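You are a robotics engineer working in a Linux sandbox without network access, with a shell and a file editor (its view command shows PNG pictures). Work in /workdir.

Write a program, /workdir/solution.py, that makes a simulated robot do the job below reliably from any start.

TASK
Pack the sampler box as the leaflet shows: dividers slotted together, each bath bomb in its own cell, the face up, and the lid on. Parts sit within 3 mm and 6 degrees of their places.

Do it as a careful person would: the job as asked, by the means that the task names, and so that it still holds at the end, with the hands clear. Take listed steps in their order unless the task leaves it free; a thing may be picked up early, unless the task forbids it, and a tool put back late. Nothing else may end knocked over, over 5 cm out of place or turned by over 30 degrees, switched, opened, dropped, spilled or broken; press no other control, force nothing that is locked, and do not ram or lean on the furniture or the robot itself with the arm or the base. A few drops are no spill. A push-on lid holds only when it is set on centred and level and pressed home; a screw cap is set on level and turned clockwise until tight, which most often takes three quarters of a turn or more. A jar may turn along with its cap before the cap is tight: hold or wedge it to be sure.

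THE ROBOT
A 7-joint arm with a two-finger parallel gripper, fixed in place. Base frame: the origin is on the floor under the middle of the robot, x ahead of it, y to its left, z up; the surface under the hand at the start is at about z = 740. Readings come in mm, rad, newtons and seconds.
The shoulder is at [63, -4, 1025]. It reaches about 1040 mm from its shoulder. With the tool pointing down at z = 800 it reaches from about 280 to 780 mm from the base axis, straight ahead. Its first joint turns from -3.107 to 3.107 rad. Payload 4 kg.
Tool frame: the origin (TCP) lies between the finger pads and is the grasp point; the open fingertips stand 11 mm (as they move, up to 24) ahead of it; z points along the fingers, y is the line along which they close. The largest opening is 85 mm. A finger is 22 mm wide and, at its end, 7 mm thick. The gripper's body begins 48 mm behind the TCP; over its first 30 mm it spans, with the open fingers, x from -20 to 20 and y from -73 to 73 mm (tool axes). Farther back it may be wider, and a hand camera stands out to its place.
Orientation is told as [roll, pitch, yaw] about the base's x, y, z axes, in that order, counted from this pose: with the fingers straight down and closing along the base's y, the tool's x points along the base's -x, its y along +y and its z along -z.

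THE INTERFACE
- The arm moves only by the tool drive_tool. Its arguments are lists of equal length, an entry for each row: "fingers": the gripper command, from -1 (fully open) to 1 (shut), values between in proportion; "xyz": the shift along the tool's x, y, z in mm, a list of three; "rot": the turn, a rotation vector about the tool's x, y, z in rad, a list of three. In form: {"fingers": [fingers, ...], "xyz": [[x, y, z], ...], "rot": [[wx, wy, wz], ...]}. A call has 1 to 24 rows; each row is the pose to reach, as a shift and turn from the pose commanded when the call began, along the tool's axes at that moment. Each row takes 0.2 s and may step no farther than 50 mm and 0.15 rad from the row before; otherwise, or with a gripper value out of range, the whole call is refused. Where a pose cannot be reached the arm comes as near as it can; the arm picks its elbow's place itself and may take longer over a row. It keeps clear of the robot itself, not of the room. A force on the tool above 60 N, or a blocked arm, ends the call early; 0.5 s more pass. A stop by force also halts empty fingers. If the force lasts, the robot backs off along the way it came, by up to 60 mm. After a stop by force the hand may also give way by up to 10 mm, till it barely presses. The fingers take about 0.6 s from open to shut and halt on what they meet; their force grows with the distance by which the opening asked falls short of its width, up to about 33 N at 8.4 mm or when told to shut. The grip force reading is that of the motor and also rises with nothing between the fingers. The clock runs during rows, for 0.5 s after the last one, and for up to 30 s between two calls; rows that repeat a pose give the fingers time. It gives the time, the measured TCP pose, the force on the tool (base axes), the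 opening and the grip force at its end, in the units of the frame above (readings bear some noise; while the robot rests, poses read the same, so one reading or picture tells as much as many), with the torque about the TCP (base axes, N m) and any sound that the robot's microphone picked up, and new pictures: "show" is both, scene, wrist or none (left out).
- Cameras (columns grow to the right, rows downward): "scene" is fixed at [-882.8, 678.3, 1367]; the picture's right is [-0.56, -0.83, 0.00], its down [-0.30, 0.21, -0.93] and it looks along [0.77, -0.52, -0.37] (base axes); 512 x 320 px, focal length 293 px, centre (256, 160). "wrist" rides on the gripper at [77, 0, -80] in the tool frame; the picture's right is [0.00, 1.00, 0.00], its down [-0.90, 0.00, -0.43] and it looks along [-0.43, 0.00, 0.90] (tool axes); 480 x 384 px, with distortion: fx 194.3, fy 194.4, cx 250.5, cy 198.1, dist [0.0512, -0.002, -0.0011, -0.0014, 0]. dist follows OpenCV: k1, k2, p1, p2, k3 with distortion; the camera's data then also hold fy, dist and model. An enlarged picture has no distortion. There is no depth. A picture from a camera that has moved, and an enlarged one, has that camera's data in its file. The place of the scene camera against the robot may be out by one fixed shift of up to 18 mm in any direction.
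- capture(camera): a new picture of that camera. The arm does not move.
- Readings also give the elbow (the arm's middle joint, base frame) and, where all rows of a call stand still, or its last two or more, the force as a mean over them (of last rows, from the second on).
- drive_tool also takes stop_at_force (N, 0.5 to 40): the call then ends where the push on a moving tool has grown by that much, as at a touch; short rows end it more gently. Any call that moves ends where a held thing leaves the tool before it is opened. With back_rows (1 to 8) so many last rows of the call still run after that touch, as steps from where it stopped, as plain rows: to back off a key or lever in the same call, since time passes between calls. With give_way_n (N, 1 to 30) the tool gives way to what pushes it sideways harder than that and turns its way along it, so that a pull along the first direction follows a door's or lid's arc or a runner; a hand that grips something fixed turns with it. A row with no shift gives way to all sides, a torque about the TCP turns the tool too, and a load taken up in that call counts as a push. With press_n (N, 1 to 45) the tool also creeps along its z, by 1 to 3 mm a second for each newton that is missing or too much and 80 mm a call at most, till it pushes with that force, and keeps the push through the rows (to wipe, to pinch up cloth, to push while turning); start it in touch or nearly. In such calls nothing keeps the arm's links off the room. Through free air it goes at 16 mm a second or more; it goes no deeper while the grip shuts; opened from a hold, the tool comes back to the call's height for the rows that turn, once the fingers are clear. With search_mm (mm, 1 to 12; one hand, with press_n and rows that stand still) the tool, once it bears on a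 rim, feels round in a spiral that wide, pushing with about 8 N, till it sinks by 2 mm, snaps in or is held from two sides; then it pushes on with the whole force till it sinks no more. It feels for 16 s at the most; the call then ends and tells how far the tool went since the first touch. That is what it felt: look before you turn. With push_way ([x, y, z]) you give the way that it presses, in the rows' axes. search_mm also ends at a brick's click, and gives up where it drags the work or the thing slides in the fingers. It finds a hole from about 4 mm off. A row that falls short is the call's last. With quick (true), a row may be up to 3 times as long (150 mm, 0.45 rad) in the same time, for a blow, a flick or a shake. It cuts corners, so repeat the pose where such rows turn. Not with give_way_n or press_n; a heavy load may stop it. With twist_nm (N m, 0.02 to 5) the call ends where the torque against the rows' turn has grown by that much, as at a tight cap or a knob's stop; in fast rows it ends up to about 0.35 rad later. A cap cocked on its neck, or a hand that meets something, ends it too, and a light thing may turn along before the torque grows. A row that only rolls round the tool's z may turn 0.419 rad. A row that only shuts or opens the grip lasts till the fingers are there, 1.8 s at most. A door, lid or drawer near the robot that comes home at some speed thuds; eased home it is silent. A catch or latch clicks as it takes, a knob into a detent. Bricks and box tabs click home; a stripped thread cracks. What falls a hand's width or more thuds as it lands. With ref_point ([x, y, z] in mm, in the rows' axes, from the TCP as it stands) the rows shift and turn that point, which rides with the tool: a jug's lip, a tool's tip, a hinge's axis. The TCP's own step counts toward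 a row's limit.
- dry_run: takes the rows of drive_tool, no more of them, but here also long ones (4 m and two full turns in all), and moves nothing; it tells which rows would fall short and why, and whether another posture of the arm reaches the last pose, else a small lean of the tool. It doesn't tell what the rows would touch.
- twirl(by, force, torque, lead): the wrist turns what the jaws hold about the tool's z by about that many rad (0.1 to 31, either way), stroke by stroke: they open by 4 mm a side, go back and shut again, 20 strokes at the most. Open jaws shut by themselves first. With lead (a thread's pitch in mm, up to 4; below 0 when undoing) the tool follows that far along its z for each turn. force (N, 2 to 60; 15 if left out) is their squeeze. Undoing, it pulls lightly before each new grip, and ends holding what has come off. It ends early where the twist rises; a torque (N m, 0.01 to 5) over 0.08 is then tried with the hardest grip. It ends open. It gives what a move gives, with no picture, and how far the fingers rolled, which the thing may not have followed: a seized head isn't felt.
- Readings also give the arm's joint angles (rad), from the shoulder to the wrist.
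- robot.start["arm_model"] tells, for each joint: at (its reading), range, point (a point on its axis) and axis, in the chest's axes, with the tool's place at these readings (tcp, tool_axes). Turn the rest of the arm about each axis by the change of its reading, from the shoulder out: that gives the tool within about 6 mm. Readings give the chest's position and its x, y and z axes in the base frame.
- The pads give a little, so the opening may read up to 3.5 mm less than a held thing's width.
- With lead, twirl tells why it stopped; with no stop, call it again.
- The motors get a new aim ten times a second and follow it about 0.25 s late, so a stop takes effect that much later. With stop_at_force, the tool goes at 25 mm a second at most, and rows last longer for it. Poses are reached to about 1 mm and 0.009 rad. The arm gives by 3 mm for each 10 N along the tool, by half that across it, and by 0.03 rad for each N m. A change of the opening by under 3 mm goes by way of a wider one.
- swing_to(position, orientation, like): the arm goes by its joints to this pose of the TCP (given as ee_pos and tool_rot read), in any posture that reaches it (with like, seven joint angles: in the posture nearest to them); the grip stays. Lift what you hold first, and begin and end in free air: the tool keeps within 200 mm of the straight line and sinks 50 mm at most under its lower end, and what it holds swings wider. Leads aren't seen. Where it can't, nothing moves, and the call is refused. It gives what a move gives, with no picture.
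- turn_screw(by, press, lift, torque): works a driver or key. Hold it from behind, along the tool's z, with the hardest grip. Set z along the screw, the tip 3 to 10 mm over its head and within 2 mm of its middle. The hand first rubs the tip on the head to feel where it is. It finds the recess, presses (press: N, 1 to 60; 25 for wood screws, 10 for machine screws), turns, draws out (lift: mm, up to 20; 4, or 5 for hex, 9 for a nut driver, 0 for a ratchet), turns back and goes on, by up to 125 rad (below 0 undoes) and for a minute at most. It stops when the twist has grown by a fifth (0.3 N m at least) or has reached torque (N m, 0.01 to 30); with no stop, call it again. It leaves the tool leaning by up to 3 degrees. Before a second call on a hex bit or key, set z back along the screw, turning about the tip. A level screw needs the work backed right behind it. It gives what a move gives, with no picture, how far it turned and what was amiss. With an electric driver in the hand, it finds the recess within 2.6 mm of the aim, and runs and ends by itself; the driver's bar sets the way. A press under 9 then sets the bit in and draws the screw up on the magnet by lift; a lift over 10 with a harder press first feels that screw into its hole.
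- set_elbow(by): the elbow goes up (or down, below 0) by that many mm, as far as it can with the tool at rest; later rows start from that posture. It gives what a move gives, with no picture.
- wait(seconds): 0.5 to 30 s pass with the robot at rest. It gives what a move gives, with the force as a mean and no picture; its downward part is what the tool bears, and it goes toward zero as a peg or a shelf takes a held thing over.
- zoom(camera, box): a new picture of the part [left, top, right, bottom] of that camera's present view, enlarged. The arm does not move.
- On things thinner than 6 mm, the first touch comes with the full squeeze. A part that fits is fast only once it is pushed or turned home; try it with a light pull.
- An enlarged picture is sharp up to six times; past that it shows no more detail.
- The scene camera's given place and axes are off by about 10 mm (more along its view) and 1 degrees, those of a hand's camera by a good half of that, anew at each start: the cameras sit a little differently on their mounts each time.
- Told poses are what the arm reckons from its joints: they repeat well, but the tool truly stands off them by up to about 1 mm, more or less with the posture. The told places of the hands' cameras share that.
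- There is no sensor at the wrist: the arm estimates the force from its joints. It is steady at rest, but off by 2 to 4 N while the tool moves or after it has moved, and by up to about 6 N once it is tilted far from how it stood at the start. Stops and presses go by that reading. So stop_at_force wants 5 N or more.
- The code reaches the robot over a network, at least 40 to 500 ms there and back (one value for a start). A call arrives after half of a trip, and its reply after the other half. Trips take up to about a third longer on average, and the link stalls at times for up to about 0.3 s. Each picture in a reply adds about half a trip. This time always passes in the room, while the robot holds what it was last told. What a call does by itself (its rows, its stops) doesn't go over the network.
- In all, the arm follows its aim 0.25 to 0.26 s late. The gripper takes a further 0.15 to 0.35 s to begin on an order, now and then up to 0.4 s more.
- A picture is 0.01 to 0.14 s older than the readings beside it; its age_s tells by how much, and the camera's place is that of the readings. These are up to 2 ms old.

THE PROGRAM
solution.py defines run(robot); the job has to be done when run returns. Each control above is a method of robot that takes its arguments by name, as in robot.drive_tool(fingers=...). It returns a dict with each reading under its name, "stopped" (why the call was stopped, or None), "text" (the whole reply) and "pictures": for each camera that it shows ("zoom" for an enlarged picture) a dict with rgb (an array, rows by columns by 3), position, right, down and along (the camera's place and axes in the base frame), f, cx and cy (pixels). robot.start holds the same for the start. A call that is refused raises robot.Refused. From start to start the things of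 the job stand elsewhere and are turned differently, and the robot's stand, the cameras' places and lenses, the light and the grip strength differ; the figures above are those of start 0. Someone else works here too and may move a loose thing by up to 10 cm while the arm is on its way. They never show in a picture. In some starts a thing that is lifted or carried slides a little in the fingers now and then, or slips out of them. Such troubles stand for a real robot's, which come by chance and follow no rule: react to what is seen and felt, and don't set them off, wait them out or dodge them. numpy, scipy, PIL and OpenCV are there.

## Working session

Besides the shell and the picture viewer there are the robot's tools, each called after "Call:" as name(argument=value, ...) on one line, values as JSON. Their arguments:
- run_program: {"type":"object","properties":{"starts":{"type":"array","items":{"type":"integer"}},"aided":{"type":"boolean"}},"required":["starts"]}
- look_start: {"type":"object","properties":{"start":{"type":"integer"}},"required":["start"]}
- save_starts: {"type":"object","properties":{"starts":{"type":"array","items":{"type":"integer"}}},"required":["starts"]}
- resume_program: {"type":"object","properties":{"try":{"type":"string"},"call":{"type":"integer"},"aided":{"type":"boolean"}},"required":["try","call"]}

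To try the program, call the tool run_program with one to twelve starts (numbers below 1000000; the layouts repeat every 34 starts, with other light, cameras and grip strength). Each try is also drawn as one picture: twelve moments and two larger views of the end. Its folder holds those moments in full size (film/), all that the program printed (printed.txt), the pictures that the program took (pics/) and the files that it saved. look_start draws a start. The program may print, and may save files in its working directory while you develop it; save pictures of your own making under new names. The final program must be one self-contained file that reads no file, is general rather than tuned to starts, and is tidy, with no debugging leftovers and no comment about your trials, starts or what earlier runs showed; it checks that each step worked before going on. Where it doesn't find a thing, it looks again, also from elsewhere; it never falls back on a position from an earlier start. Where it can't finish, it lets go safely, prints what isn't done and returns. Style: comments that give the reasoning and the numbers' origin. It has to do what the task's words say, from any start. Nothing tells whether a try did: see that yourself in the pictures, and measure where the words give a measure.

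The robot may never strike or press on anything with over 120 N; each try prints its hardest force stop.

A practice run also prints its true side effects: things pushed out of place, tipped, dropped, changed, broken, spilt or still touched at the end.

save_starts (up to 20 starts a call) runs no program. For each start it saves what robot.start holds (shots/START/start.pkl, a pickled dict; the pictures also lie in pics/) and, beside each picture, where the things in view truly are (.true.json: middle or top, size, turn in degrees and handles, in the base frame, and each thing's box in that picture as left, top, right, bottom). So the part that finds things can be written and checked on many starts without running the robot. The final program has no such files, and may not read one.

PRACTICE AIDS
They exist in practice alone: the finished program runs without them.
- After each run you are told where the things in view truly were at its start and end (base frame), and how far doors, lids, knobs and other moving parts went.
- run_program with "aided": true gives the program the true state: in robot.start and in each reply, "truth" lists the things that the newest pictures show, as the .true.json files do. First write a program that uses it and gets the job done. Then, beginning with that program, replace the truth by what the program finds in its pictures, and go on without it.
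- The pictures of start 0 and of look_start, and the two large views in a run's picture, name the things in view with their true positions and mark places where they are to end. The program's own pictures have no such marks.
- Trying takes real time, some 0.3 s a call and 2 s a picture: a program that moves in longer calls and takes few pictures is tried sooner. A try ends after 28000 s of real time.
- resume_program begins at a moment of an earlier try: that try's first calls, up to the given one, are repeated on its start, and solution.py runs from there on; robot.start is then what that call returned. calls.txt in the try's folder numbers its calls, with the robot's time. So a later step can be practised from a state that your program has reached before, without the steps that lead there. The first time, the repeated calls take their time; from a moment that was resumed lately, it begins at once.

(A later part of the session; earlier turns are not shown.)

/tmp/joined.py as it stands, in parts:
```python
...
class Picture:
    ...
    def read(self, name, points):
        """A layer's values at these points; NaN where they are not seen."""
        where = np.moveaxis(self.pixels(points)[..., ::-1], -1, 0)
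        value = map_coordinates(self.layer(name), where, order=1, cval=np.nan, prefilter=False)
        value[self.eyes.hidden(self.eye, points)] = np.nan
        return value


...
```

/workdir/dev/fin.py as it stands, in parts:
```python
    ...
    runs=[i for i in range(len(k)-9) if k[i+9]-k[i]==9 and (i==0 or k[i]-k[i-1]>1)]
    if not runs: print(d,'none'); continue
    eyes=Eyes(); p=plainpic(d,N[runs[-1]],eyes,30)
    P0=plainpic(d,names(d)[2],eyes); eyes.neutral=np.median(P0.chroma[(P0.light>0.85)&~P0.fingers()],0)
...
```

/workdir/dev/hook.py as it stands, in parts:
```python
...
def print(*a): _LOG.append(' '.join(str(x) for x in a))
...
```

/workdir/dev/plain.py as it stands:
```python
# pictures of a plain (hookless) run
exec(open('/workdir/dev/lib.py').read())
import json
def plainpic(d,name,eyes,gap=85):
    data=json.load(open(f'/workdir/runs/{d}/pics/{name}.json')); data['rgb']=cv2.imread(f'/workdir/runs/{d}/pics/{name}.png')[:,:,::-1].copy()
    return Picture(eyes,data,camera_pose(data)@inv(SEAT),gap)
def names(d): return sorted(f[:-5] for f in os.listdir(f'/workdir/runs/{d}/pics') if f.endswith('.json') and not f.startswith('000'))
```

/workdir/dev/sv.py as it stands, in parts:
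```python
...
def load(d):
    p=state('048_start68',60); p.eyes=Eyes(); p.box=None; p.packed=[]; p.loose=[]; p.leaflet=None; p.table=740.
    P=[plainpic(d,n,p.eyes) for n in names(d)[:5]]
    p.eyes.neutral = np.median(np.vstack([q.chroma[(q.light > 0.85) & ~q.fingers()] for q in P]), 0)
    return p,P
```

```bash
cd /workdir && sed -n 420,1000p solution.py
```

```text
class Eyes:
    """What all pictures share: the camera's true seat, the table's colour, the leaflet."""

    def __init__(self):
        self.mount = np.eye(4)   # true camera in the frame of the told one
        self.neutral = np.zeros(2, np.float32)
        self.sheet = None        # pose of the leaflet's sheet, which hides things

    def hidden(self, eye, points):
        """Whether the sheet stands between the eye and the points."""
        if self.sheet is None:
            return np.zeros(np.broadcast(eye, points).shape[:-1], bool)
        to_sheet = inv(self.sheet)
        a, b = apply(to_sheet, eye), apply(to_sheet, points)
        share = a[..., 2:] / (a[..., 2:] - b[..., 2:] + 1e-9)
        hit = a + share * (b - a)
        return ((a[..., 2] * b[..., 2] < 0) & (abs(hit[..., 0]) < SHEET_SIZE[0] / 2)
                & (hit[..., 1] > -10) & (hit[..., 1] < SHEET_SIZE[1]))


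def camera_pose(data):
    pose = frame(data['position'])
    u, _, v = np.linalg.svd(np.array([data['right'], data['down'], data['along']]).T)
    pose[:3, :3] = u @ v  # the told axes are rounded
    return pose


def to_pixels(data, local):
    """Points in the camera's axes to (column, row); OpenCV's lens model."""
    depth = np.maximum(local[..., 2], 1e-3)
    x, y = np.clip(local[..., 0] / depth, -3, 3), np.clip(local[..., 1] / depth, -3, 3)
    if 'dist' in data:
        k1, k2, p1, p2, k3 = data['dist']
        r2 = np.minimum(x * x + y * y, 4)  # the polynomial turns back far outside the picture
        k = 1 + r2 * (k1 + r2 * (k2 + r2 * k3))
        x, y = (x * k + 2 * p1 * x * y + p2 * (r2 + 2 * x * x),
                y * k + 2 * p2 * x * y + p1 * (r2 + 2 * y * y))
    return np.stack([data['cx'] + data['f'] * x, data['cy'] + data.get('fy', data['f']) * y], -1)


class Picture:
    """A wrist picture that can be read at points in space."""

    def __init__(self, eyes, data, hand, gap):
        self.eyes, self.data, self.hand, self.gap = eyes, data, hand, gap
        self.told = camera_pose(data)
        # A light blur takes out the grain; the 8 keeps dark pixels from seeming coloured.
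        rgb = cv2.GaussianBlur(data['rgb'].astype(np.float32), (0, 0), 0.6 * max(1, data['f'] / 300))
        self.light = rgb.mean(2) / np.percentile(rgb.mean(2), 80)
        self.chroma = np.log((rgb[..., [0, 2]] + 8) / (rgb[..., 1:2] + 8))
        self.layers = {}

    @property
    def camera(self):
        return self.told @ self.eyes.mount

    @property
    def eye(self):
        return self.camera[:3, 3]

    def pixels(self, points):
        # The told centre counts from the picture's corner, array indices from a pixel's middle.
        return to_pixels(self.data, apply(inv(self.camera), points)) - 0.5

    def fingers(self):
        """Mask of the pixels that the fingers cover."""
        mask = np.zeros(self.light.shape, np.uint8)
        around = unit(grid([-1, 1], [-1, 1], [-1, 1])) * 1.5
        for side in (1, -1):
            balls = finger_balls(self.gap, side)
            for group in (balls[:6], balls[6:9], balls[8:]):
                shell = (group[:, None, :3] + group[:, None, 3:] * around).reshape(-1, 3)
                corners = np.round(self.pixels(apply(self.hand, shell))).astype(np.int32)
                cv2.fillConvexPoly(mask, cv2.convexHull(corners), 1)
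        return mask > 0

    def erase(self, corners):
        """Takes the colour out of a convex body, so that it is not taken for something else."""
        hull = cv2.convexHull(np.round(self.pixels(corners)).astype(np.int32))
        mask = cv2.fillConvexPoly(np.zeros(self.light.shape, np.uint8), hull, 1)
        self.chroma[mask > 0] = self.eyes.neutral
        self.layers = {}

    def layer(self, name):
        """Brightness, darkness, or how much of a colour each pixel has (1 is usual); NaN on the fingers."""
        if name not in self.layers:
            if name == 'light':
                value = self.light.copy()
            elif name == 'dark':  # the press's plate has 0.3 to 0.4 of the table's brightness
                value = np.clip((0.65 - self.light) / 0.2, 0, 1)
            else:
                hue, usual, most = COLOURS[name]
                c, s = np.cos(rad(hue)), np.sin(rad(hue))
                chroma = self.chroma - self.eyes.neutral
                # Nothing is left 34 degrees off the hue; neighbouring hues are 36 or more apart.
                strength = chroma @ [c, s] - 1.5 * abs(chroma @ [-s, c])
                value = np.maximum(np.minimum(strength / usual, (most - norm(chroma, axis=-1)) / 0.05), 0)
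            value[self.fingers()] = np.nan
            self.layers[name] = value
        return self.layers[name]

    def read(self, name, points):
        """A layer's values at these points; NaN where they are not seen."""
        where = np.moveaxis(self.pixels(points)[..., ::-1], -1, 0)
        value = map_coordinates(self.layer(name), where, order=1, cval=np.nan, prefilter=False)
        value[self.eyes.hidden(self.eye, points)] = np.nan
        return value


SCAN_STEP = 3.0  # as wide as a divider, so that none falls between the grid's lines


def top_view(pictures, layer, xy, z):
    """A layer mapped onto a level plane; steep and near views count most."""
    points = np.dstack([xy, np.full(xy.shape[:2], z)])
    total, weights = 0.0, 1e-12
    for picture in pictures:
        value = np.minimum(picture.read(layer, points), 1)
        weight = np.isfinite(value) * (100 / norm(points - picture.eye, axis=-1)) ** 6
        total, weights = total + weight * np.nan_to_num(value), weights + weight
    view = (total / weights).astype(np.float32)
    return 0.8 * view + 0.2 * cv2.GaussianBlur(view, (0, 0), 2)  # so that a match peaks in its middle


def scan(pictures, its_kind, middle, radius, count=1):
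    """The best matches of a kind's colour marks around a place: (score up to 1, pose)."""
    n = int(radius / SCAN_STEP)
    pad = int(max(norm(points[:, :2], axis=1).max() for _, points, _ in its_kind.marks) / SCAN_STEP) + 1
    axis = np.arange(-n - pad, n + pad + 1) * SCAN_STEP
    xy = np.stack(np.meshgrid(middle[0] + axis, middle[1] + axis, indexing='ij'), -1)
    views = {key: top_view(pictures, key[0], xy, middle[2] + key[1])
             for key in {(layer, z) for layer, points, _ in its_kind.marks for z in points[:, 2]}}
    best = np.full((2 * n + 1, 2 * n + 1), -1, np.float32)
    best_yaw = np.zeros_like(best)
    for yaw in its_kind.yaws:
        score = np.zeros_like(best)
        for layer, points, weight in its_kind.marks:
            cells = np.round(apply(upright((0, 0, 0), yaw), points) / SCAN_STEP).astype(int) + pad
            for (i, j, _), z in zip(cells, points[:, 2]):
                score += weight / len(points) * views[layer, z][i:i + 2 * n + 1, j:j + 2 * n + 1]
        best_yaw[score > best] = yaw
        best = np.maximum(best, score)
    xy, found = xy[pad:-pad, pad:-pad], []
    for _ in range(count):
        at = np.unravel_index(best.argmax(), best.shape)
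        pose = upright((*xy[at], middle[2]), float(best_yaw[at]))
        found.append((float(best[at]), pose))
        # No second match inside this one: blank its body and 22 mm around it.
        half = abs(its_kind.hull).max(0)[:2] if its_kind.hull is not None else np.zeros(2)
        local = (xy - pose[:2, 3]) @ pose[:2, :2]
        best[(abs(local) < half * [1.5, 1] + 18).all(-1)] = -1
    return found


def outline(picture, corners):
    """Samples on a convex body's outline: points, outward normals and tangents."""
    order = cv2.convexHull(picture.pixels(corners).astype(np.float32), returnPoints=False)[:, 0]
    points, tangents = [], []
    for a, b in zip(corners[order], corners[np.roll(order, -1)]):
        count = int(norm(b - a) / 6) + 1
        points += [a + (b - a) * (k + 0.5) / count for k in range(count)]
        tangents += [unit(b - a)] * count
    points, tangents = np.array(points), np.array(tangents)
    normals = unit(np.cross(points - picture.eye, tangents))
    normals *= np.sign(((points - corners.mean(0)) * normals).sum(1))[:, None]
    return points, normals, tangents


def find_edges(picture, its_kind, pose, reach):
    """Looks for a kind's edges within reach of where the pose puts them.

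    Each edge found spans a plane with the eye.  Gives the model's points (its own
    frame), the normals of those planes, the edges' contrast, and how many were in view.
    """
    groups = [(layer, apply(pose, points), way @ pose[:3, :3].T, along @ pose[:3, :3].T)
              for layer, points, way, along in its_kind.edges]
    if its_kind.hull is not None:
        groups.append((its_kind.colour, *outline(picture, apply(pose, its_kind.hull))))
    # Edges are as soft as the pixels are large, or about 1 mm at the best.
    soft = max(1.0, 1.2 * norm(pose[:3, 3] - picture.eye) / picture.data['f'])
    step = soft / 4
    offsets = np.arange(-int(reach / step) - 4, int(reach / step) + 5) * step
    found, in_view = [], 0
    for layer, points, ways, tangents in groups:
        line = points[:, None] + offsets[:, None] * ways[:, None]
        profile = np.mean([picture.read(layer, line + t * tangents[:, None]) for t in (-0.8, 0, 0.8)], 0)
        seen = np.isfinite(profile).all(1)
        in_view += seen.sum()
        fall = -gaussian_filter1d(np.nan_to_num(profile), 1.6, order=1, mode='nearest') * 4
        peak = fall[:, 3:-3].argmax(1) + 3
        left, top, right = (fall[np.arange(len(peak)), peak + k] for k in (-1, 0, 1))
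        good = seen & (top > np.maximum(left, right)) & (top > (0.02 if layer == 'light' else 0.05))
        exact = offsets[peak] + step * (left - right) / (2 * (left - 2 * top + right) - 1e-9)
        planes = unit(np.cross(points + exact[:, None] * ways - picture.eye, tangents))
        contrast = np.minimum(top / (0.12 if layer == 'light' else 0.25), 1)
        found.append(np.c_[apply(inv(pose), points), planes, contrast][good])
    found = np.vstack(found)
    return found[:, :3], found[:, 3:6], found[:, 6], in_view


def fit(pictures, its_kind, pose, doubt, reaches=(6, 4, 2.5, 1.5, 1.5), axes=None):
    """Refines a pose on the edges in the pictures.

    doubt: how far the pose may be out along and about its own axes, or the given ones.
    Also gives the share of the edge samples in view that lie on the result, in the
    worst picture.
    """
    first, share = pose, 0.0
    turn = np.eye(6) if axes is None else np.kron(np.eye(2), axes.T @ pose[:3, :3])
    stiff = turn.T / np.square(doubt) @ turn
    for reach in reaches:
        edges = [find_edges(picture, its_kind, pose, reach) for picture in pictures]
        points, planes, contrast = (np.concatenate([e[k] for e in edges]) for k in range(3))
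        eyes = np.vstack([np.tile(p.eye, (len(e[0]), 1)) for p, e in zip(pictures, edges)])
        if len(points) < 8:
            return first, 0.0
        for _ in range(5):
            miss = ((apply(pose, points) - eyes) * planes).sum(1)
            local = planes @ pose[:3, :3]
            slope = np.c_[local, np.cross(points, local)]
            # Edges are good to about 0.5 mm; those far off belong to something else.
            weight = contrast / (1 + (miss / (reach / 3)) ** 2) ** 2 / 0.5 ** 2
            moved = inv(first) @ pose
            drift = np.r_[moved[:3, 3], Rotation.from_matrix(moved[:3, :3]).as_rotvec()]
            change = -np.linalg.solve(slope.T * weight @ slope + stiff,
                                      slope.T @ (weight * miss) + stiff @ drift)
            pose = pose @ frame(change[:3], change[3:])
        hits = np.split(abs(miss) < 1.0, np.cumsum([len(e[0]) for e in edges])[:-1])
        share = min(hit.sum() / max(e[3], 12) for hit, e in zip(hits, edges))
    return pose, share


def turn_face(picture, pose):
    """The face's pose, turned so that its lenses lie where the gold is missing; None if they don't show."""
    poses = [upright(pose[:3, 3], yaw) for yaw in every(1)]
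    gold = np.nan_to_num(picture.read('gold', np.array([apply(p, LENSES) for p in poses])), nan=1)
    gold = gaussian_filter1d(np.minimum(gold, 1).mean(1), 3, mode='wrap')
    return poses[gold.argmin()] if np.ptp(gold) > 0.25 else None


def fit_fallen(picture, its_kind, pose):
    """The pose of a divider that has fallen over where a standing one seemed to be, and the fit's share.

    It lies somewhere on the line of sight to that one's top edge; its length tells how high.
    """
    top, middle = pose @ frame(25 * UP), frame(DIVIDER / 2 * UP)
    ray = picture.eye - top[:3, 3]
    starts = [shifted(top, ray * height / ray[2]) @ frame((along, 0, 0), (roll, 0, 0)) @ inv(middle)
              for height, along, roll in grid([-25, -13, 0, 18], [-14, 0, 14], rad([75, 105]))]
    pose, share = max((fit([picture], its_kind, start, (10, 10, 10, 0.3, 0.05, 0.05), (7, 4, 2.5, 1.5, 1.5))
                       for start in starts), key=lambda result: result[1])
    # The slots tell which edge is the upper one.
    poses = pose, pose @ middle @ frame(turn=(np.pi, 0, 0)) @ inv(middle)
    slots = np.array([apply(p, its_kind.slots) for p in poses])
    return poses[np.nan_to_num(picture.read(its_kind.colour, slots), nan=1).sum(1).argmin()], share


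def find_belt(picture, middle):
    """The clearest crease that runs across a round bath bomb: its depth (percent) and its axis.

    The belt meets the ball in a dark hairline, 2.5 beside the middle.  Upright, that
    line hugs the outline and is not counted.  The marbling shows least in the
    strongest of the three colours.
    """
    scale = picture.data['f'] / norm(middle - picture.eye)
    light = 100 * np.log(picture.data['rgb'].max(2).astype(np.float32) + 8)
    picture.layers['crease'] = np.clip(cv2.GaussianBlur(light, (0, 0), 0.45 * scale)
                                       - cv2.GaussianBlur(light, (0, 0), 0.2 * scale), -1.2, 1.2)
    turns = Rotation.from_euler('ZY', grid(every(2), rad(np.arange(44, 137, 2)))).as_matrix()
    best = np.zeros(len(turns))
    for beside in (1.75, 2.5, 3.25):  # the middle itself is only known to about 0.7
        points = ring(19.3, beside, 64) @ turns.transpose(0, 2, 1)
        facing = points @ unit(picture.eye - middle) > 0.6 * 19.3
        depth = np.zeros(facing.shape)
        depth[facing] = np.nan_to_num(picture.read('crease', points[facing] + middle))
        best = np.maximum(best, depth.sum(1) / np.maximum(facing.sum(1), 16))
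    return best.max(), turns[best.argmax(), :, 2]


# Points on a round bath bomb's top, from its middle, down to 60 degrees from its pole.
CAP = np.vstack([ring(19 * np.sin(a), 19 * np.cos(a), int(44 * np.sin(a))) for a in rad(np.arange(6, 61, 7))])


def marbling(picture, colour, middle, turns):
    """For each turn of a round bath bomb, the colour's strength on its cap; NaN where that faces away."""
    hue = rad(COLOURS[colour][0])
    picture.layers['marbling'] = picture.chroma @ [np.cos(hue), np.sin(hue)]
    points = CAP @ turns.transpose(0, 2, 1)
    return np.where(points @ unit(picture.eye - middle) > 0.4 * 19, picture.read('marbling', points + middle), np.nan)
< truncated lines 290-298 >
...matrix()
    turns = (rolls[:, None] @ Rotation.from_rotvec(every(5)[:, None] * UP).as_matrix()).reshape(-1, 3, 3)
    pair = np.array(np.broadcast_arrays(marbling(picture, colour, middle, turns), known))
    both = np.isfinite(pair).all(0)
    pair = np.where(both, pair, 0)
    a, b = both * (pair - pair.sum(2, keepdims=True) / np.maximum(both.sum(1, keepdims=True), 1))
    match = (a * b).sum(1) / (norm(a, axis=1) * norm(b, axis=1) + 1e-9) * (both.mean(1) > 0.4)
    return match.max(), turns[match.argmax(), :, 2]


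# ---------------------------------------------------------------- the arm

def told_pose(reply):
    pose = frame(reply['ee_pos'])
    pose[:3, :3] = Rotation.from_euler('xyz', reply['tool_rot']).as_matrix() * [-1, 1, -1]
    return pose


class Arm:
    """Straight moves, the grip and the wrist camera; and which poses the arm can take."""

    def __init__(self, robot, eyes):
        self.robot, self.eyes = robot, eyes
        self.reply = start = robot.start
        self.asked = 85.0      # the opening last asked for
        self.carrying = False  # whether something should be in the fingers
        self.lens = start['pictures']['wrist']
        self.seat = inv(self.pose) @ camera_pose(self.lens)
        chest = frame(start['chest position'])
        chest[:3, :3] = np.transpose(start['chest axes'])
        model = start['arm_model']
        joints = apply(chest, np.array(model['point'] + [model['tcp']]))
        self.shoulder = np.r_[joints[0, :2], joints[1, 2]]
        self.upper, self.fore, self.hand = norm(np.diff(joints[[1, 3, 5, 7]], axis=0), axis=1)

    @property
    def pose(self):
        return told_pose(self.reply)

    @property
    def gap(self):
        return self.reply['finger_gap']

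    @property
    def slipped(self):
        return 'left the tool' in (self.reply.get('stopped') or '')

    @property
    def holding(self):
        """Whether something keeps the fingers from closing as asked."""
        return self.gap > self.asked + 1.5 and not self.slipped

    @property
    def wound_up(self):
        """Whether joints 1 and 3 have turned far against each other, or the wrist has flipped."""
        return abs(self.reply['joint angles'][2]) > 1.0 or self.reply['joint angles'][5] < 0

    def azimuth(self, place):
        return np.arctan2(place[..., 1] - self.shoulder[1], place[..., 0] - self.shoulder[0])

    def posture(self, poses):
        """With the elbow up: the margin to the arm's limits (mm or so), and the forearm's spheres."""
        along = poses[:, :3, 2]
        wrist = poses[:, :3, 3] - self.hand * along
        span = norm(wrist - self.shoulder, axis=1, keepdims=True)
        way = (wrist - self.shoulder) / span
        foot = (self.upper ** 2 - self.fore ** 2 + span ** 2) / (2 * span)
        rise = np.sqrt(np.maximum(self.upper ** 2 - foot ** 2, 0))
        elbow = self.shoulder + foot * way + rise * unit(UP - way * way[:, 2:])
        forearm = unit(wrist - elbow)
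        bend = np.arccos(np.clip((forearm * along).sum(1), -1, 1))
        hinge = np.cross(forearm, along)
        twist = np.arctan2((hinge * poses[:, :3, 0]).sum(1), -(hinge * poses[:, :3, 1]).sum(1))
        heading = wrap(yaw_of(poses) - self.azimuth(poses[:, :3, 3]))
        twist = heading + wrap(twist - heading)  # counted the way round that line() takes
        ahead = ((elbow - self.shoulder) * unit(way * [1, 1, 0])).sum(1)
        # Keep off the stretched and the folded elbow, the plumb upper arm, the straight wrist and the
        # last two joints' stops (2.04 and 3.05 rad); the factors make the angles comparable with mm.
        margin = np.min([self.upper + self.fore - 7 - span[:, 0], span[:, 0] - 290, ahead - 40,
                         200 * (bend - 0.25), 200 * (1.9 - bend), 40 * (2.9 - abs(twist))], 0)
        return margin, wrist[:, None] + np.array([0, 0.3, 0.6, 1])[:, None] * (elbow - wrist)[:, None]

    def line(self, a, b, step, turn):
        """Poses from a (left out) to b.  The heading never passes the last joint's stop."""
        rows = []
        for pose in (a, b):
            angles = Rotation.from_matrix(pose[:3, :3] * [1, -1, -1]).as_euler('ZYX') * [1, -1, 1]
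            ahead = self.azimuth(pose[:3, 3])
            angles[0] = ahead + wrap(angles[0] - ahead)
            rows.append(np.r_[pose[:3, 3], angles])
        change = rows[1] - rows[0]
        count = int(max(norm(change[:3]) / step, abs(change[3:]).sum() / turn)) + 1
        return hand_poses(np.linspace(rows[0], rows[1], count + 1)[1:])

    def drive(self, steps, **options):
        """One call of drive_tool; the steps are poses in the tool's present frame."""
        self.reply = self.robot.drive_tool(
            fingers=[1 - self.asked / 42.5] * len(steps), xyz=steps[:, :3, 3].tolist(),
            rot=Rotation.from_matrix(steps[:, :3, :3]).as_rotvec().tolist(), **options)

    def move(self, *goals, step=40.0, touch=None):
        """Goes straight from goal to goal.  With touch (N), tells whether it met something."""
        corners = [self.pose, *goals]
        path = np.vstack([self.line(a, b, step, 0.13) for a, b in zip(corners, corners[1:])])
        path = np.vstack([path, path[-1:]])  # one row more, for the arm to settle
        for first in range(0, len(path), 24):
            part = path[first:first + 24]
            # Counting from the measured pose takes out the arm's standing error as well.
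            self.drive(inv(self.pose) @ part, **({'stop_at_force': touch} if touch else {}))
            if self.carrying and not self.holding:
                self.carrying = False
                raise Mishap('it slipped out of the fingers')
            if self.slipped:  # the robot tells late of a loss that the opening has shown already
                return self.move(*goals, step=step, touch=touch)
            if touch and (self.reply['stopped'] or self.short_of(part[-1])):
                return True
            if self.reply['stopped']:
                raise Bump('the hand was stopped: ' + self.reply['stopped'])
            rest = self.line(self.pose, part[-1], 3, 0.02)
            if self.short_of(part[-1]) and len(rest) < 12 and norm(self.reply['force']) < 10:
                # Rows count from the commanded pose, which a touch leaves beyond the measured one.
                self.drive(inv(self.pose) @ rest)
            if self.short_of(part[-1]):
                raise Short('the arm fell short of a pose')
        return False

    def short_of(self, goal):
        distance, angle = apart(self.pose, goal)
        return distance > 6 or angle > 0.05

    def drag(self, goal):
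        """A short move in touch with something.  The joints' friction swallows up to 2 mm: that is asked for anew."""
        for _ in range(3):
            path = self.line(self.pose, goal, 1.5, 0.05)
            self.drive(inv(self.pose) @ np.vstack([path, path[-1:], path[-1:]]))
            goal = shifted(goal, (self.pose[2, 3] - goal[2, 3]) * UP)  # without pressing ever harder
            distance, angle = apart(self.pose, goal)
            if self.reply['stopped'] or distance < 0.7 and angle < 0.015:
                break

    def step(self, *shifts):
        """Short shifts in the base's axes, counted from the commanded pose, which a push leaves unchanged."""
        self.drive(inv(self.pose) @ np.array([shifted(self.pose, shift) for shift in (*shifts, shifts[-1])]))

    def grip(self, opening):
        self.asked, self.carrying = float(np.clip(opening, 0, 85)), False
        self.drive(np.tile(np.eye(4), (4, 1, 1)))

    def swing(self, goal):
        """Goes by the joints into the plain elbow-up posture; for high, free air only."""
        angles = Rotation.from_matrix(goal[:3, :3] * [-1, 1, -1]).as_euler('xyz')
        like = [float(self.azimuth(goal[:3, 3])), 0.2, 0, 1.4, 0, 1.1, 0]
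        self.reply = self.robot.swing_to(position=goal[:3, 3].tolist(), orientation=angles.tolist(), like=like)

    def raise_elbow(self):
        """The elbow drifts sideways over many moves; posture() counts on its being up."""
        if abs(self.reply['joint angles'][2]) > 0.4:
            self.reply = self.robot.set_elbow(by=200)

    def look(self, points=None):
        """A wrist picture: the whole view, or enlarged to the part that holds the points."""
        if points is None:
            data = self.robot.capture(camera='wrist')['pictures']['wrist']
        else:
            pixels = to_pixels(self.lens, apply(inv(self.pose @ self.seat @ self.eyes.mount), points))
            size = np.array(self.lens['rgb'].shape[1::-1])
            half = size / 2 * np.clip(((np.ptp(pixels, axis=0) + 8) / size).max(), 0.2, 0.95)
            middle = np.clip((pixels.min(0) + pixels.max(0)) / 2, half, size - half)
            box = np.r_[middle - half, middle + half].round().astype(int).tolist()
            data = self.robot.zoom(camera='wrist', box=box)['pictures']['zoom']
        return Picture(self.eyes, data, self.pose, self.gap)


# ---------------------------------------------------------------- planning

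FOREARM = 55.0  # radius of the forearm and wrist, with some to spare
TRAVEL = 62.0   # lowest point of hand and load on the way: clear of the rim (46) and the bow (47)


class Space:
    """The room that the hand, at one opening and with its load, has among the things."""

    def __init__(self, arm, table, things, gap, load=None):
        self.arm, self.table = arm, table
        self.solids = [solid for thing in things for solid in thing.solids()]
        self.balls = hand_balls(gap)
        if load:
            balls = load.kind.balls
            self.balls = np.vstack([self.balls, np.c_[apply(load.pose, balls[:, :3]), balls[:, 3]]])

    def centres(self, poses):
        return self.balls[:, :3] @ poses[:, :3, :3].transpose(0, 2, 1) + poses[:, None, :3, 3]

    def gaps(self, poses):
        """For each pose: the margin to the arm's limits, then each sphere's distance from the nearest thing."""
        margin, forearm = self.arm.posture(poses)
        centres = np.concatenate([self.centres(poses), forearm], 1)
        nearest = centres[..., 2] - self.table
        for pose, half, rounding in self.solids:
            out = abs((centres - pose[:3, 3]) @ pose[:3, :3]) - half
            inside = np.minimum(out.max(-1), 0)
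            nearest = np.minimum(nearest, norm(np.maximum(out, 0), axis=-1) + inside - rounding)
        return np.c_[margin, nearest - np.r_[self.balls[:, 3], [FOREARM] * 4]]

    def cost(self, poses, shifts):
        """Grows as things come near the poses or their shifted copies; infinite at a touch."""
        gaps = np.min([self.gaps(shifted(poses, shift)) for shift in (0, *shifts)], 0)
        # The camera on the far side leaves the last joint the most freedom.
        twist = wrap(yaw_of(poses) - self.arm.azimuth(poses[:, :3, 3]))
        near = np.exp(-np.maximum(gaps, 0) / 5)
        return np.where(gaps.min(1) < -1, np.inf, 3 * near[:, 0] + 0.3 * near.sum(1) + 0.3 * twist ** 2)

    def raised(self, poses):
        lowest = (self.centres(poses)[..., 2] - self.balls[:, 3]).min(1)
        return shifted(poses, np.maximum(self.table + TRAVEL - lowest, 0)[:, None] * UP)

    def free(self, a, b):
        """Whether the line keeps 8 mm off everything, or as much as its ends do."""
        gaps = self.gaps(np.vstack([a[None], self.arm.line(a, b, 12, 0.08)]))
        wanted = np.minimum(np.r_[0, [8] * (gaps.shape[1] - 1)], min(gaps[0].min(), gaps[-1].min()) - 1)
        return bool((gaps >= wanted).all())

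    def route(self, a, b):
        """Corner poses that lead from a to b: up, across and down, or else by way of others."""
        high = self.raised(np.array([a, b]))
        if self.free(a, high[0]) and self.free(*high) and self.free(high[1], b):
            return [*high, b]
        random = np.random.default_rng(0)
        # Around the straight line, and around the way by a plain pose, where every joint is at ease.
        ahead = self.arm.azimuth(a[:3, 3] + b[:3, 3] - self.arm.shoulder)
        plain = hand_poses([*apply(upright(self.arm.shoulder, ahead), np.array([440, 0, -60])), ahead, 0.2, 0])[0]
        between = np.vstack([self.arm.line(p, q, 5, 0.02) for p, q in ((a, b), (a, plain), (plain, b))])
        vias = between[random.integers(len(between), size=360)]
        spread = random.uniform(0.2, 1, (len(vias), 1))
        vias = shifted(vias, spread * random.normal([0, 0, 50], [130, 130, 90], (len(vias), 3)))
        vias[:, :3, :3] = vias[:, :3, :3] @ Rotation.from_rotvec(
            spread * random.normal(0, 0.2, (len(vias), 3))).as_matrix()
        vias = self.raised(np.vstack([high, plain[None], vias]))
        vias = vias[self.gaps(vias).min(1) > 8]
        first = [via for via in vias if self.free(a, via)]
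        last = [via for via in vias if self.free(via, b)]

        def length(pair):
            return sum(np.dot(apart(p, q), [1, 200]) for p, q in zip((a, *pair), (*pair, b)))

        for pair in sorted(((p, q) for p in first for q in last), key=length)[:1500]:
            if self.free(*pair):
                return [*pair, b]
        raise Mishap('no free way was found for the hand')


def grips(its_kind, lean, hold=None):
    """Hand poses in a part's own frame, one for each heading."""
    poses = hand_poses(grid([0], [0], [0], its_kind.headings, lean[:1], lean[1:]))
    height, short = hold or its_kind.hold
    if not short:  # a leaning fingertip, 22 wide, dips its corner toward what is below
        height += 0.8 * 11 * abs(np.sin(lean[0]))
    return shifted(poses, height * UP - (short + tip_ahead(its_kind.width)) * poses[:, :3, 2])


def misfit(its_kind, turns):
    """The cost of a part's going in with these turns about its axis."""
    cost = np.where(abs(wrap(turns, its_kind.symmetry)) < 0.01, 0, its_kind.skew)
    # After half a turn the face still matches the box, but not the order of the leaflet's rows.
    return cost + 6 * (its_kind is FACE) * (abs(wrap(turns)) > 0.01)


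def into_cell(hands, cell, gap, rises, spare):
    """For each hand pose (box frame) and rise: the shift that fits the fingers into a cell, and their play.

    spare: how far the fingers may sink below a pose and still fit.
    """
    points = finger_edges(gap) @ hands[:, :3, :3].transpose(0, 2, 1) + hands[:, None, :3, 3]
    heights = points[:, None, :, 2] + rises[:, None] - spare
    room = np.empty((2, len(hands), len(rises), 2))
    for axis in (0, 1):
        for k, side in enumerate((-1, 1)):
            face, top = ((WALL, RIM) if cell[axis] == side
                         else ((side * cell[axis] + 0.5) * CELL - 1.5, FLOOR + DIVIDER))
            out = np.where(heights < top, side * points[:, None, :, axis], face - 20)
            room[k, :, :, axis] = face - out.max(2)
    play = room.sum(0)
    margin = np.minimum(play / 2, 0.6)
    shift = np.clip(0, margin - room[0], room[1] - margin)
```

View /workdir/pics/m.png

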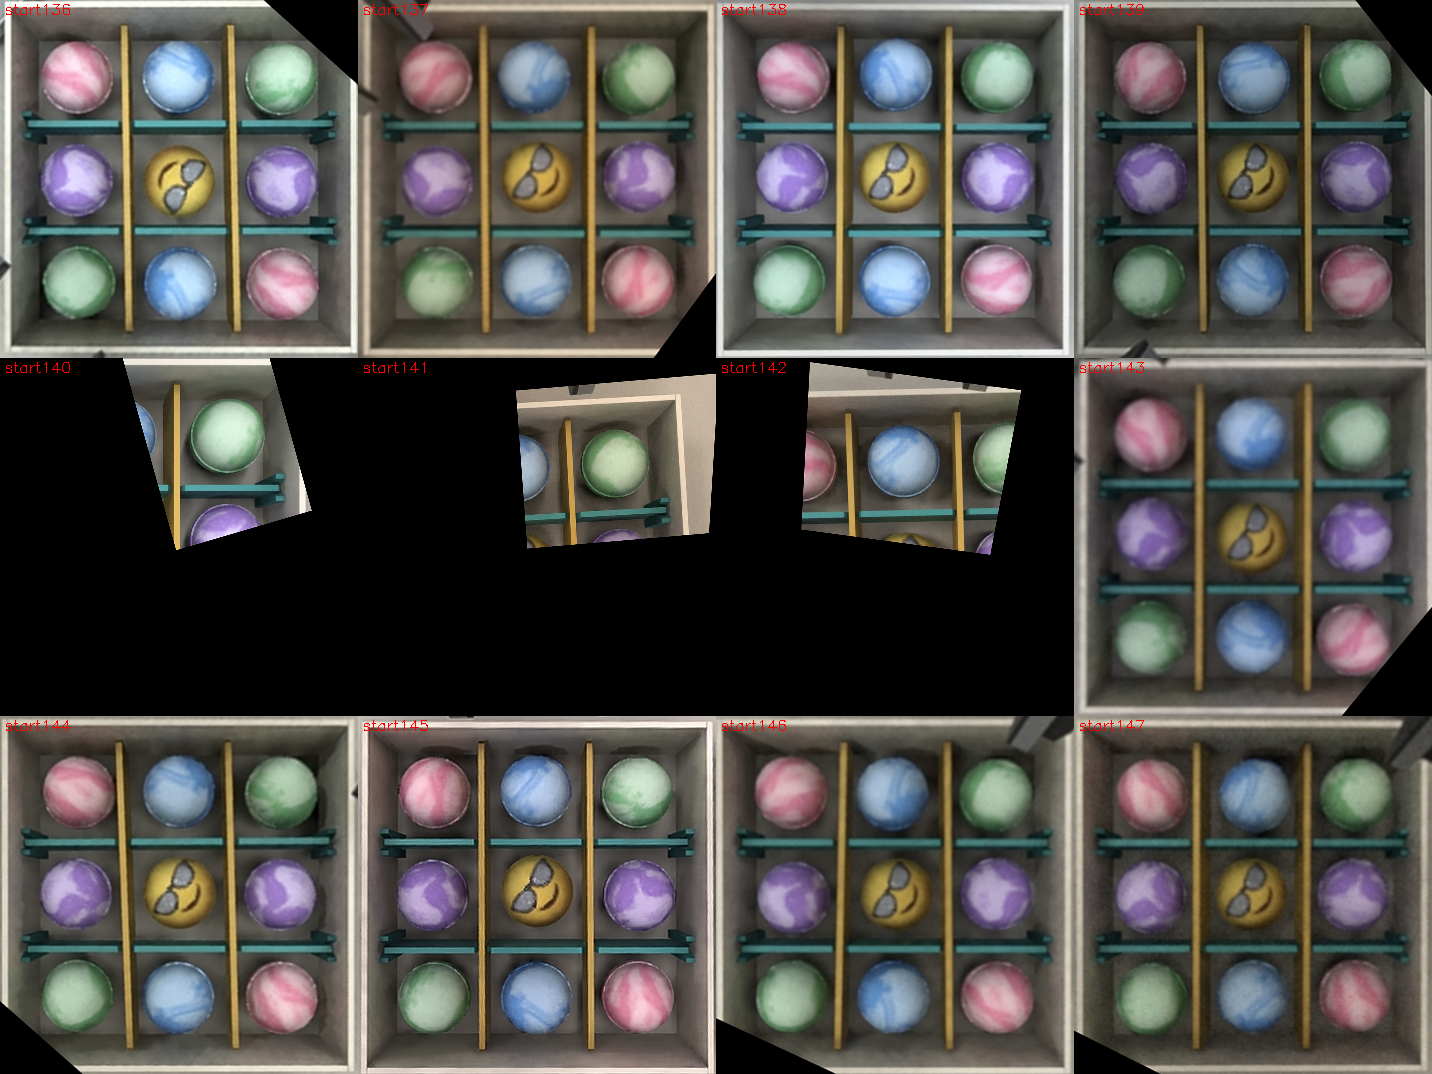

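```bash
cd /workdir && sed -n 1000,1345p solution.py
```

```text
    shift = np.clip(0, margin - room[0], room[1] - margin)
    return np.dstack([shift, np.broadcast_to(rises, play.shape[:2])]), play.min(2)


# ---------------------------------------------------------------- the job

TRIES = 12   # for each part
TOUCH = 8    # N; the force reading is off by up to 4 N while the hand moves
DETOUR = 18  # the cost of setting a bath bomb down on the way and taking it anew
NUDGES = 4   # in one try
TURNS = 9    # detours to stand one bath bomb up; from upside down it takes three

# How far a pose may be out along and about its own axes, before a fit.
ON_TABLE = (10, 10, 0.3, FIXED, FIXED, 0.1)  # its height is known
LOOSE = (10, 10, 10, 0.05, 0.05, 0.1)
IN_CELL = (5, 5, 0.3, FIXED, FIXED, FIXED)

# Survey poses: distance from the shoulder, azimuth and pitch (degrees).  Together they show
# all of the table that the arm reaches, and the leaflet from three sides.
SURVEY = ((430, 5, 18), (600, 25, 30), (430, 45, 18), (600, 65, 30), (430, 85, 18))


def standing(its_kind):
    """The doubt for a part that stands upright; a bath bomb's outline tells nothing of its turn."""
    return 10, 10, its_kind.rest[1], FIXED, FIXED, 0.1 if len(its_kind.yaws) > 1 else FIXED


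def find_height(pictures, its_kind, pose):
    """In the box a bath bomb may lie on the floor, on the face or on the dividers; its size tells which."""
    picture = max(pictures, key=lambda picture: picture.data['f'] / norm(picture.eye - pose[:3, 3]))
    ray = picture.eye - apply(pose, 18 * UP)
    if picture.data['f'] < norm(ray):  # with pixels of over 1 mm, colours bleed and it seems too large
        return pose
    return max((fit([picture], its_kind, shifted(pose, ray * height / ray[2]), standing(its_kind))
                for height in (0, 17, DIVIDER + 2)), key=lambda result: result[1])[0]


class Scout:
    """Knows where everything is, gets about among it, and looks for what is not known."""

    def __init__(self, robot):
        self.eyes = Eyes()
        self.arm = Arm(robot, self.eyes)
        self.table = TABLE
        self.box = self.leaflet = self.air_press = None
        self.home = None      # where the box was first seen
        self.loose = []       # parts that are still to be packed
        self.packed = []      # parts in their places, posed in the box
        self.held = None      # posed in the tool's frame
        self.way_back = None  # where the hand was before it went in close
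        self.failed = []      # poses of the hand that came to nothing
        self.tops = {}        # by colour, the marbling on top of a round bath bomb
        self.surveys = 0

    def space(self, gap, without=None, load=None):
        things = [self.leaflet, self.air_press, self.box, *self.loose]
        things += [Thing(spot.kind, self.box.pose @ spot.pose) for spot in self.packed]
        return Space(self.arm, self.table, [t for t in things if t and t is not without], gap, load)

    def distrust(self, poses):
        """A cost for poses like one that has failed, so that the next try is made otherwise."""
        return sum(4 * np.exp(-(distance / 40) ** 2 - (angle / 0.5) ** 2)
                   for distance, angle in (apart(poses, old) for old in self.failed))

    def travel(self, goal):
        arm, self.way_back = self.arm, None
        self.failed.append(goal)  # till the hand is there
        space = self.space(max(arm.gap, arm.asked), load=self.held)
        if arm.wound_up:
            high = self.high_pose(480, arm.azimuth(arm.pose[:3, 3]), rad(15))
            with suppress(Short):
                arm.move(*space.route(arm.pose, high), step=28)
            if arm.pose[2, 3] > high[2, 3] - 50:
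                with suppress(arm.robot.Refused):  # with a load it may be; the arm then goes on as it is
                    arm.swing(high)
        arm.move(*space.route(arm.pose, goal), step=28 if self.held else 44)
        arm.raise_elbow()
        self.way_back = self.failed.pop()

    def high_pose(self, distance, azimuth, pitch):
        """A pose of the hand 390 above the table, well over the leaflet."""
        x, y, _ = apply(upright(self.arm.shoulder, azimuth), np.array([distance, 0, 0]))
        return hand_poses([x, y, TABLE + 390, azimuth, pitch, 0])[0]

    def views(self, point, distances):
        """Free hand poses that show a point clear of the fingers: poses, costs, lines of sight."""
        choices = grid(every(15), rad([-12, 0, 10, 20, 30, 42, 55]), rad([-20, 0, 20]), rad([-8, -18]), distances)
        poses = hand_poses(np.c_[np.zeros((len(choices), 3)), choices[:, :3]])
        rays = poses[:, :3, 0] * np.sin(choices[:, 3:4]) + poses[:, :3, 2] * np.cos(choices[:, 3:4])
        eyes = point - rays * choices[:, 4:]
        poses = shifted(poses, eyes - poses[:, :3, :3] @ CAMERA)
        space = self.space(max(self.arm.gap, self.arm.asked), load=self.held)
        gaps = space.gaps(poses)
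        good = (gaps[:, 0] > 12) & (gaps[:, 1:].min(1) > 15) & (-rays[:, 2] > 0.5)
        good &= ~self.eyes.hidden(eyes[:, None], point + ring(22, 0, 6)).any(1)
        if not good.any():
            raise Mishap('no place was found to look from')
        cost = 3 * np.arccos(-rays[:, 2]) + 2 * abs(choices[:, 2]) - choices[:, 3] + np.log(choices[:, 4])
        return poses[good], (cost + self.distrust(poses))[good], rays[good]

    def go_and_see(self, point, distance, like=None):
        """Brings the camera over a point, with the hand turned much as it is or is to be."""
        poses, cost, _ = self.views(point, [distance, 1.3 * distance])
        turn = apart(poses, self.arm.pose if like is None else like)[1]
        self.travel(poses[np.argmin(cost + 0.5 * turn)])

    def survey(self):
        """Pictures of the whole table, each time from elsewhere."""
        turn = (0, -10, 10)[self.surveys % 3]
        self.surveys += 1
        if not self.held:
            self.arm.asked = 85.0  # the table's near side shows between the fingers
        poses = [self.high_pose(distance, rad(azimuth + turn), rad(pitch)) for distance, azimuth, pitch in SURVEY]
        if self.box:
            self.travel(poses[0])
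        else:
            with suppress(Short):
                self.arm.move(shifted(self.arm.pose, (poses[0] - self.arm.pose)[2, 3] * UP))
            self.arm.swing(poses[0])
        pictures = []
        for pose in poses:
            self.arm.move(pose)
            pictures.append(self.arm.look())
        return pictures

    def workspace(self):
        """Middle and half width of the square that holds all that the arm can reach of the table."""
        return np.r_[self.arm.shoulder[:2] + [430, 380], self.table], 560

    def find_furniture(self, pictures):
        """The lid, the leaflet and the press.  Gives the pictures with the lid erased: it looks like the leaflet's."""
        pictures = [Picture(self.eyes, picture.data, picture.hand, picture.gap) for picture in pictures]
        middle, radius = self.workspace()
        self.loose, self.eyes.sheet = [], None
        for lid in self.notice(pictures, LID, middle, radius, 1):
            for picture in pictures:
                picture.erase(apply(lid.pose, LID.hull * [1.1, 1.1, 1]))
        # Picture by picture, since some show it from behind.
        matches = [scan([picture], LEAFLET, middle + [150, 150, 0], radius)[0] for picture in pictures]
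        score, pose = max(matches, key=lambda match: match[0])
        if score > 0.55:
            showing = [picture for picture, match in zip(pictures, matches) if match[0] > 0.8 * score]
            self.leaflet = Thing(LEAFLET, fit(showing, LEAFLET, pose, ON_TABLE, (14, 10, 6, 4))[0])
        if self.leaflet:
            self.eyes.sheet = self.leaflet.pose @ SHEET
        score, pose = scan(pictures, PRESS, middle + [150, 150, 0], radius)[0]
        if score > 0.7:  # other dark corners make up to 0.6
            self.air_press = Thing(PRESS, pose)
        return pictures

    def find_parts(self, pictures):
        middle, radius = self.workspace()
        for its_kind in (FACE, *ROUND.values()):
            self.notice(pictures, its_kind, middle, radius, 7)
        # The dividers' rack shares a pan with the lid.  Far from it, hoses look much like
        # them, and so does the print along the foot of the leaflet.
        for lid in [thing for thing in self.loose if thing.kind is LID]:
            for its_kind in DIVIDERS:
                found = self.notice(pictures, its_kind, lid.place, 300, 6)
                found = [thing for thing in found if not self.leaflet
                         or (abs(inv(self.leaflet.pose) @ thing.pose)[:2, 3] > [230, 135]).any()][:2]
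                self.loose = [thing for thing in self.loose if thing.kind is not its_kind or thing in found]

    def notice(self, pictures, its_kind, middle, radius, count):
        """Scans for a kind of part and brings the list of loose parts up to date."""
        found, middle, long = [], np.r_[middle[:2], self.table + its_kind.rest[0]], its_kind in DIVIDERS
        # A divider still matches far along itself.  A wider scan finds its true middle first, which rules that out.
        matches = scan(pictures, its_kind, middle, radius + 60 * long, count + 5 * long)
        for score, pose in [match for match in matches if abs(match[1][:3, 3] - middle).max() < radius + 1][:count]:
            if score < its_kind.least or self.at_press(pose):
                continue
            if its_kind.drops is not None and self.cell_of(pose) is not None:
                pose = find_height(pictures, its_kind, pose)
            if any(norm((inv(self.box.pose @ spot.pose) @ pose)[:3, 3] / [1 + 3 * long, 1, 1]) < 20
                   for spot in self.packed if spot.kind is its_kind):
                continue
            same = [t for t in self.loose if t.kind is its_kind and norm((t.pose - pose)[:2, 3]) < 20]
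            thing = same[0] if same else Thing(its_kind, pose)
            thing.pose, thing.score = pose, score
            self.loose += [] if same else [thing]
            found.append(thing)
        return found

    def calibrate(self):
        """Finds the camera's true seat on the hand, and the table's height, from the empty box.

        Views from all sides tell a shift of the camera from a shift of the box, leaning
        views give the heights, near and far ones tell a turn of the camera from a shift.
        """
        poses, _, rays = self.views(self.box.place + FLOOR * UP, [215, 340])
        poses = poses[(rays[:, 2] < -np.cos(rad(27))) & (poses[:, 2, 2] < -np.cos(rad(36)))]
        chosen = [poses[np.argmax(poses[:, 2, 3])]]
        while len(chosen) < 7:
            nearest = np.min([np.dot([1, 200], apart(poses, pose)) for pose in chosen], 0)
            chosen.append(poses[nearest.argmax()])
        chosen.sort(key=lambda pose: wrap(yaw_of(pose) - self.arm.azimuth(self.box.place)))
        sights = []
        for pose in chosen:
            self.travel(pose)
            picture = self.arm.look(self.box.bounds(20))
            score, pose = scan([picture], BOX, self.box.place, 45)[0]
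            pose, share = fit([picture], EMPTY_BOX, pose, LOOSE, (9, 6, 4, 2.5, 1.5, 1.5))
            if share > 0.5:
                points, planes, contrast, _ = find_edges(picture, EMPTY_BOX, pose, 1.5)
                sights.append((picture.told, points, planes @ picture.camera[:3, :3], contrast))
                box = pose
        if len(sights) < 6:
            raise Mishap('the box is not where it was seen')

        def misses(x):
            pose, mount = upright(x[:3], x[3]), frame(x[4:7], x[7:])
            return np.concatenate([(apply(inv(told @ mount) @ pose, points) * planes).sum(1) * contrast
                                   for told, points, planes, contrast in sights])

        x = least_squares(misses, np.r_[box[:3, 3], yaw_of(box), np.zeros(6)], loss='soft_l1', f_scale=0.3,
                          x_scale=[1, 1, 1, 0.01, 1, 1, 1, 0.01, 0.01, 0.01]).x
        if np.percentile(abs(misses(x)), 80) > 1.0:
            raise Mishap('the box moved while it was measured')
        self.box.pose, self.table, self.eyes.mount = upright(x[:3], x[3]), x[2], frame(x[4:7], x[7:])

    def get_bearings(self):
        pictures = self.survey()
        # Most of what is bright in these pictures is the table.
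        self.eyes.neutral = np.median(np.vstack([p.chroma[(p.light > 0.85) & ~p.fingers()] for p in pictures]), 0)
        # Picture by picture: till the camera's seat is known, they may disagree by more than a dot's width.
        score, pose = max((scan([picture], BOX, *self.workspace())[0] for picture in self.find_furniture(pictures)),
                          key=lambda match: match[0])
        if score < 0.5:
            raise Mishap('the box was not found')
        self.box = Thing(BOX, pose)
        self.home = self.box.place if self.home is None else self.home
        self.calibrate()
        if norm(self.home - self.box.place) < 25:  # no more than the survey's own error
            self.home = self.box.place
        self.find_parts(self.find_furniture(pictures))

    def measure_box(self, picture):
        """Follows the box by its rim; tells whether it is still about where it was.

        Shoved by over 4, it still fits on two walls of four; then the fit is begun from all around.
        """
        def fit_from(shift):
            return fit([picture], BOX, self.box.pose @ frame(shift), ON_TABLE, (4, 2.5, 1.5, 1.5))

        pose, share = fit_from((0, 0, 0))
        if share < 0.85:
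            pose, share = max(map(fit_from, grid([0, -6, 6], [0, -6, 6], [0])), key=lambda result: result[1])
        if share < 0.68:
            return False
        self.box.pose = upright((*pose[:2, 3], self.table), yaw_of(pose))
        return True

    def look_in_box(self, like=None):
        """A near picture of the box, which is searched for if it has been moved."""
        for distance in (215, 330, 420):
            self.go_and_see(self.box.place + 20 * UP, distance, like)
            picture = self.arm.look(self.box.bounds(10) if distance < 300 else None)
            if self.measure_box(picture) and distance < 300:
                return picture
            score, pose = scan([picture], BOX, self.box.place, 140)[0]
            if score > 0.35:
                # The box looks the same after half a turn: keep to the side that was begun.
                yaw = yaw_of(self.box.pose)
                pose = upright(pose[:3, 3], yaw + wrap(yaw_of(pose) - yaw, np.pi))
                self.box.pose = fit([picture], BOX, pose, ON_TABLE, (9, 6, 4, 2.5))[0]
                self.go_and_see(self.box.place + 20 * UP, 215, like)
                picture = self.arm.look(self.box.bounds(10))
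                if self.measure_box(picture):
                    return picture
        raise Mishap('the box was not found again')

    def search(self, its_kind, place):
        """Looks around a place; someone may have moved a part by 100, or it may have rolled.

        Tells whether a part was found that was not known.
        """
        count = len(self.loose)
        self.go_and_see(np.r_[place[:2], self.table + 20], 300)
        picture = self.arm.look()
        for lid in [thing for thing in self.loose if thing.kind is LID and its_kind is TEAL]:
            picture.erase(apply(lid.pose, LID.hull * [1.1, 1.1, 1]))  # its edges look like teal dividers
        self.notice([picture], its_kind, place, 170, 4)
        return len(self.loose) > count

    def look_all_over(self):
        pictures = self.find_furniture(self.survey())
        self.find_parts(pictures + [self.look_in_box()])

    def cell_of(self, pose):
        """The cell of the box that a pose lies in, or None."""
        place = (inv(self.box.pose) @ pose)[:2, 3]
        return np.round(place / CELL).astype(int) if abs(place).max() < WALL else None

    def at_press(self, pose):
        """Whether a pose lies on the press, its plugs included, or behind it."""
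        x, y = (inv(self.air_press.pose) @ pose)[:2, 3] if self.air_press else (-np.inf, 0)
        return x > -10 and y < 40

    def sunk(self, thing):
        """Whether it is a bath bomb on the box's floor.  On top of another, it would be 15 or more higher."""
        return (thing.kind.drops is not None and self.cell_of(thing.pose) is not None
                and thing.place[2] < self.table + FLOOR + 9)

    def trouble(self, thing):
        """For choosing among like parts: a sure match first, and then the one at the handiest distance."""
        if self.cell_of(thing.pose) is not None:
            return -1
        hidden = self.eyes.hidden(thing.place + 400 * UP, thing.place + ring(40, 0, 6)).any()
        unsure = max(1.4 * thing.kind.least - thing.score, 0)
        return abs(norm((thing.place - self.arm.shoulder)[:2]) - 500) + 400 * hidden + 1e4 * unsure

    def find_roll(self, thing):
        """Finds how a round bath bomb has rolled, from the ends at which its top may be.

        Those of one colour are marbled alike.  The first that is seen upright shows what a top looks like.
        """
        colour, middle = thing.kind.colour, thing.place + 17 * UP
        pictures = [self.arm.look(thing.bounds(0))]
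        depth, axis = find_belt(pictures[0], middle)
        if colour in self.tops:
            match, top = find_top(pictures[0], colour, middle, self.tops[colour])
            ends = [top] if match > 0.88 else [end for end in (axis, -axis) if end[2] < np.cos(rad(48))]
        else:
            ends = [UP] if depth < 0.6 else [UP, axis, -axis]  # the marbling may mimic a crease
        # Tipped by less than 15 degrees, it drops back onto its flat.
        rolls = [np.zeros(3) if end[2] > np.cos(rad(15))
                 else unit(np.cross(UP, end)) @ thing.pose[:3, :3] * np.arccos(end[2]) for end in ends]
        thing.roll = rolls[0]
        if thing.roll.any():  # its outline is smaller, so it is nearer than it seemed
            thing.pose = fit(pictures, thing.shape, thing.pose, standing(thing.kind))[0]
        if (len(rolls) > 1 or thing.roll.any()) and not self.sunk(thing):
            # Seen along the belt, the outline shows its height, and at which end the flat is.
            poses, cost, rays = self.views(middle, [150, 190])
            self.travel(poses[np.argmin(cost + 15 * abs(rays @ ends[-1]) - 5 * norm(rays[:, :2], axis=1))])
            pictures.append(self.arm.look(thing.bounds(6)))
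            options = []
            for thing.roll in rolls:
                pose, share = fit(pictures, thing.shape, thing.pose, standing(thing.kind))
                options.append((share - 0.05 * thing.roll.any(), pose, thing.roll))
            _, thing.pose, thing.roll = max(options, key=lambda option: option[0])
        if colour not in self.tops and not thing.roll.any():
            self.tops[colour] = marbling(pictures[0], colour, middle, np.eye(3)[None])


class Packer(Scout):
    """Moves the parts.  A spot is a part as it is to lie, posed in the box."""
```

```bash
cd /workdir && python3 - <<'E'
s=open('dev/fin.py').read()
s=s.replace("    if not runs: print(d,'none'); continue\n","""    import json
    def wide(n):
        j=json.load(open(f'/workdir/runs/{d}/pics/{n}.json')); j=j.get('camera',j); return j['f']<520
    runs=[i for i in range(len(k)-9) if k[i+9]-k[i]==9 and wide(N[i])]
    if not runs: print(d,'none'); continue
""")
open('dev/fin.py','w').write(s)
E
ls runs/060_start140/pics | tail -60 | tr '\n' ' '; cat runs/060_start140/pics/$(ls runs/060_start140/pics | grep json | tail -1); python3 dev/fin.py 060_start140 060_start141 060_start142
```

```text
354_zoom.json 354_zoom.png 355_zoom.json 355_zoom.png 356_zoom.json 356_zoom.png 364_zoom.json 364_zoom.png 365_zoom.json 365_zoom.png 366_zoom.json 366_zoom.png 368_zoom.json 368_zoom.png 369_zoom.json 369_zoom.png 370_zoom.json 370_zoom.png 371_zoom.json 371_zoom.png 373_zoom.json 373_zoom.png 374_zoom.json 374_zoom.png 375_zoom.json 375_zoom.png 376_zoom.json 376_zoom.png 377_zoom.json 377_zoom.png 378_zoom.json 378_zoom.png 379_zoom.json 379_zoom.png 380_zoom.json 380_zoom.png 381_zoom.json 381_zoom.png 382_zoom.json 382_zoom.png 383_zoom.json 383_zoom.png 384_zoom.json 384_zoom.png 385_zoom.json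 385_zoom.png 386_zoom.json 386_zoom.png 388_zoom.json 388_zoom.png 390_wrist.json 390_wrist.png 392_zoom.json 392_zoom.png 394_zoom.json 394_zoom.png 399_wrist.json 399_wrist.png 407_zoom.json 407_zoom.png {"position": [651.9, 373.0, 1019.5], "right": [0.2602, -0.9656, -0.0022], "down": [-0.9316, -0.2516, 0.2625], "along": [-0.254, -0.0662, -0.9649], "f": 248.2, "cx": 242.9, "cy": 240.6, "age_s": 0.104}060_start140 none
060_start141 none
060_start142 noneTraceback (most recent call last):
  File "/workdir/dev/fin.py", line 29, in <module>
    sheet(ims,4)
    ~~~~~^^^^^^^
  File "<string>", line 23, in sheet
ValueError: max() iterable argument is empty
```

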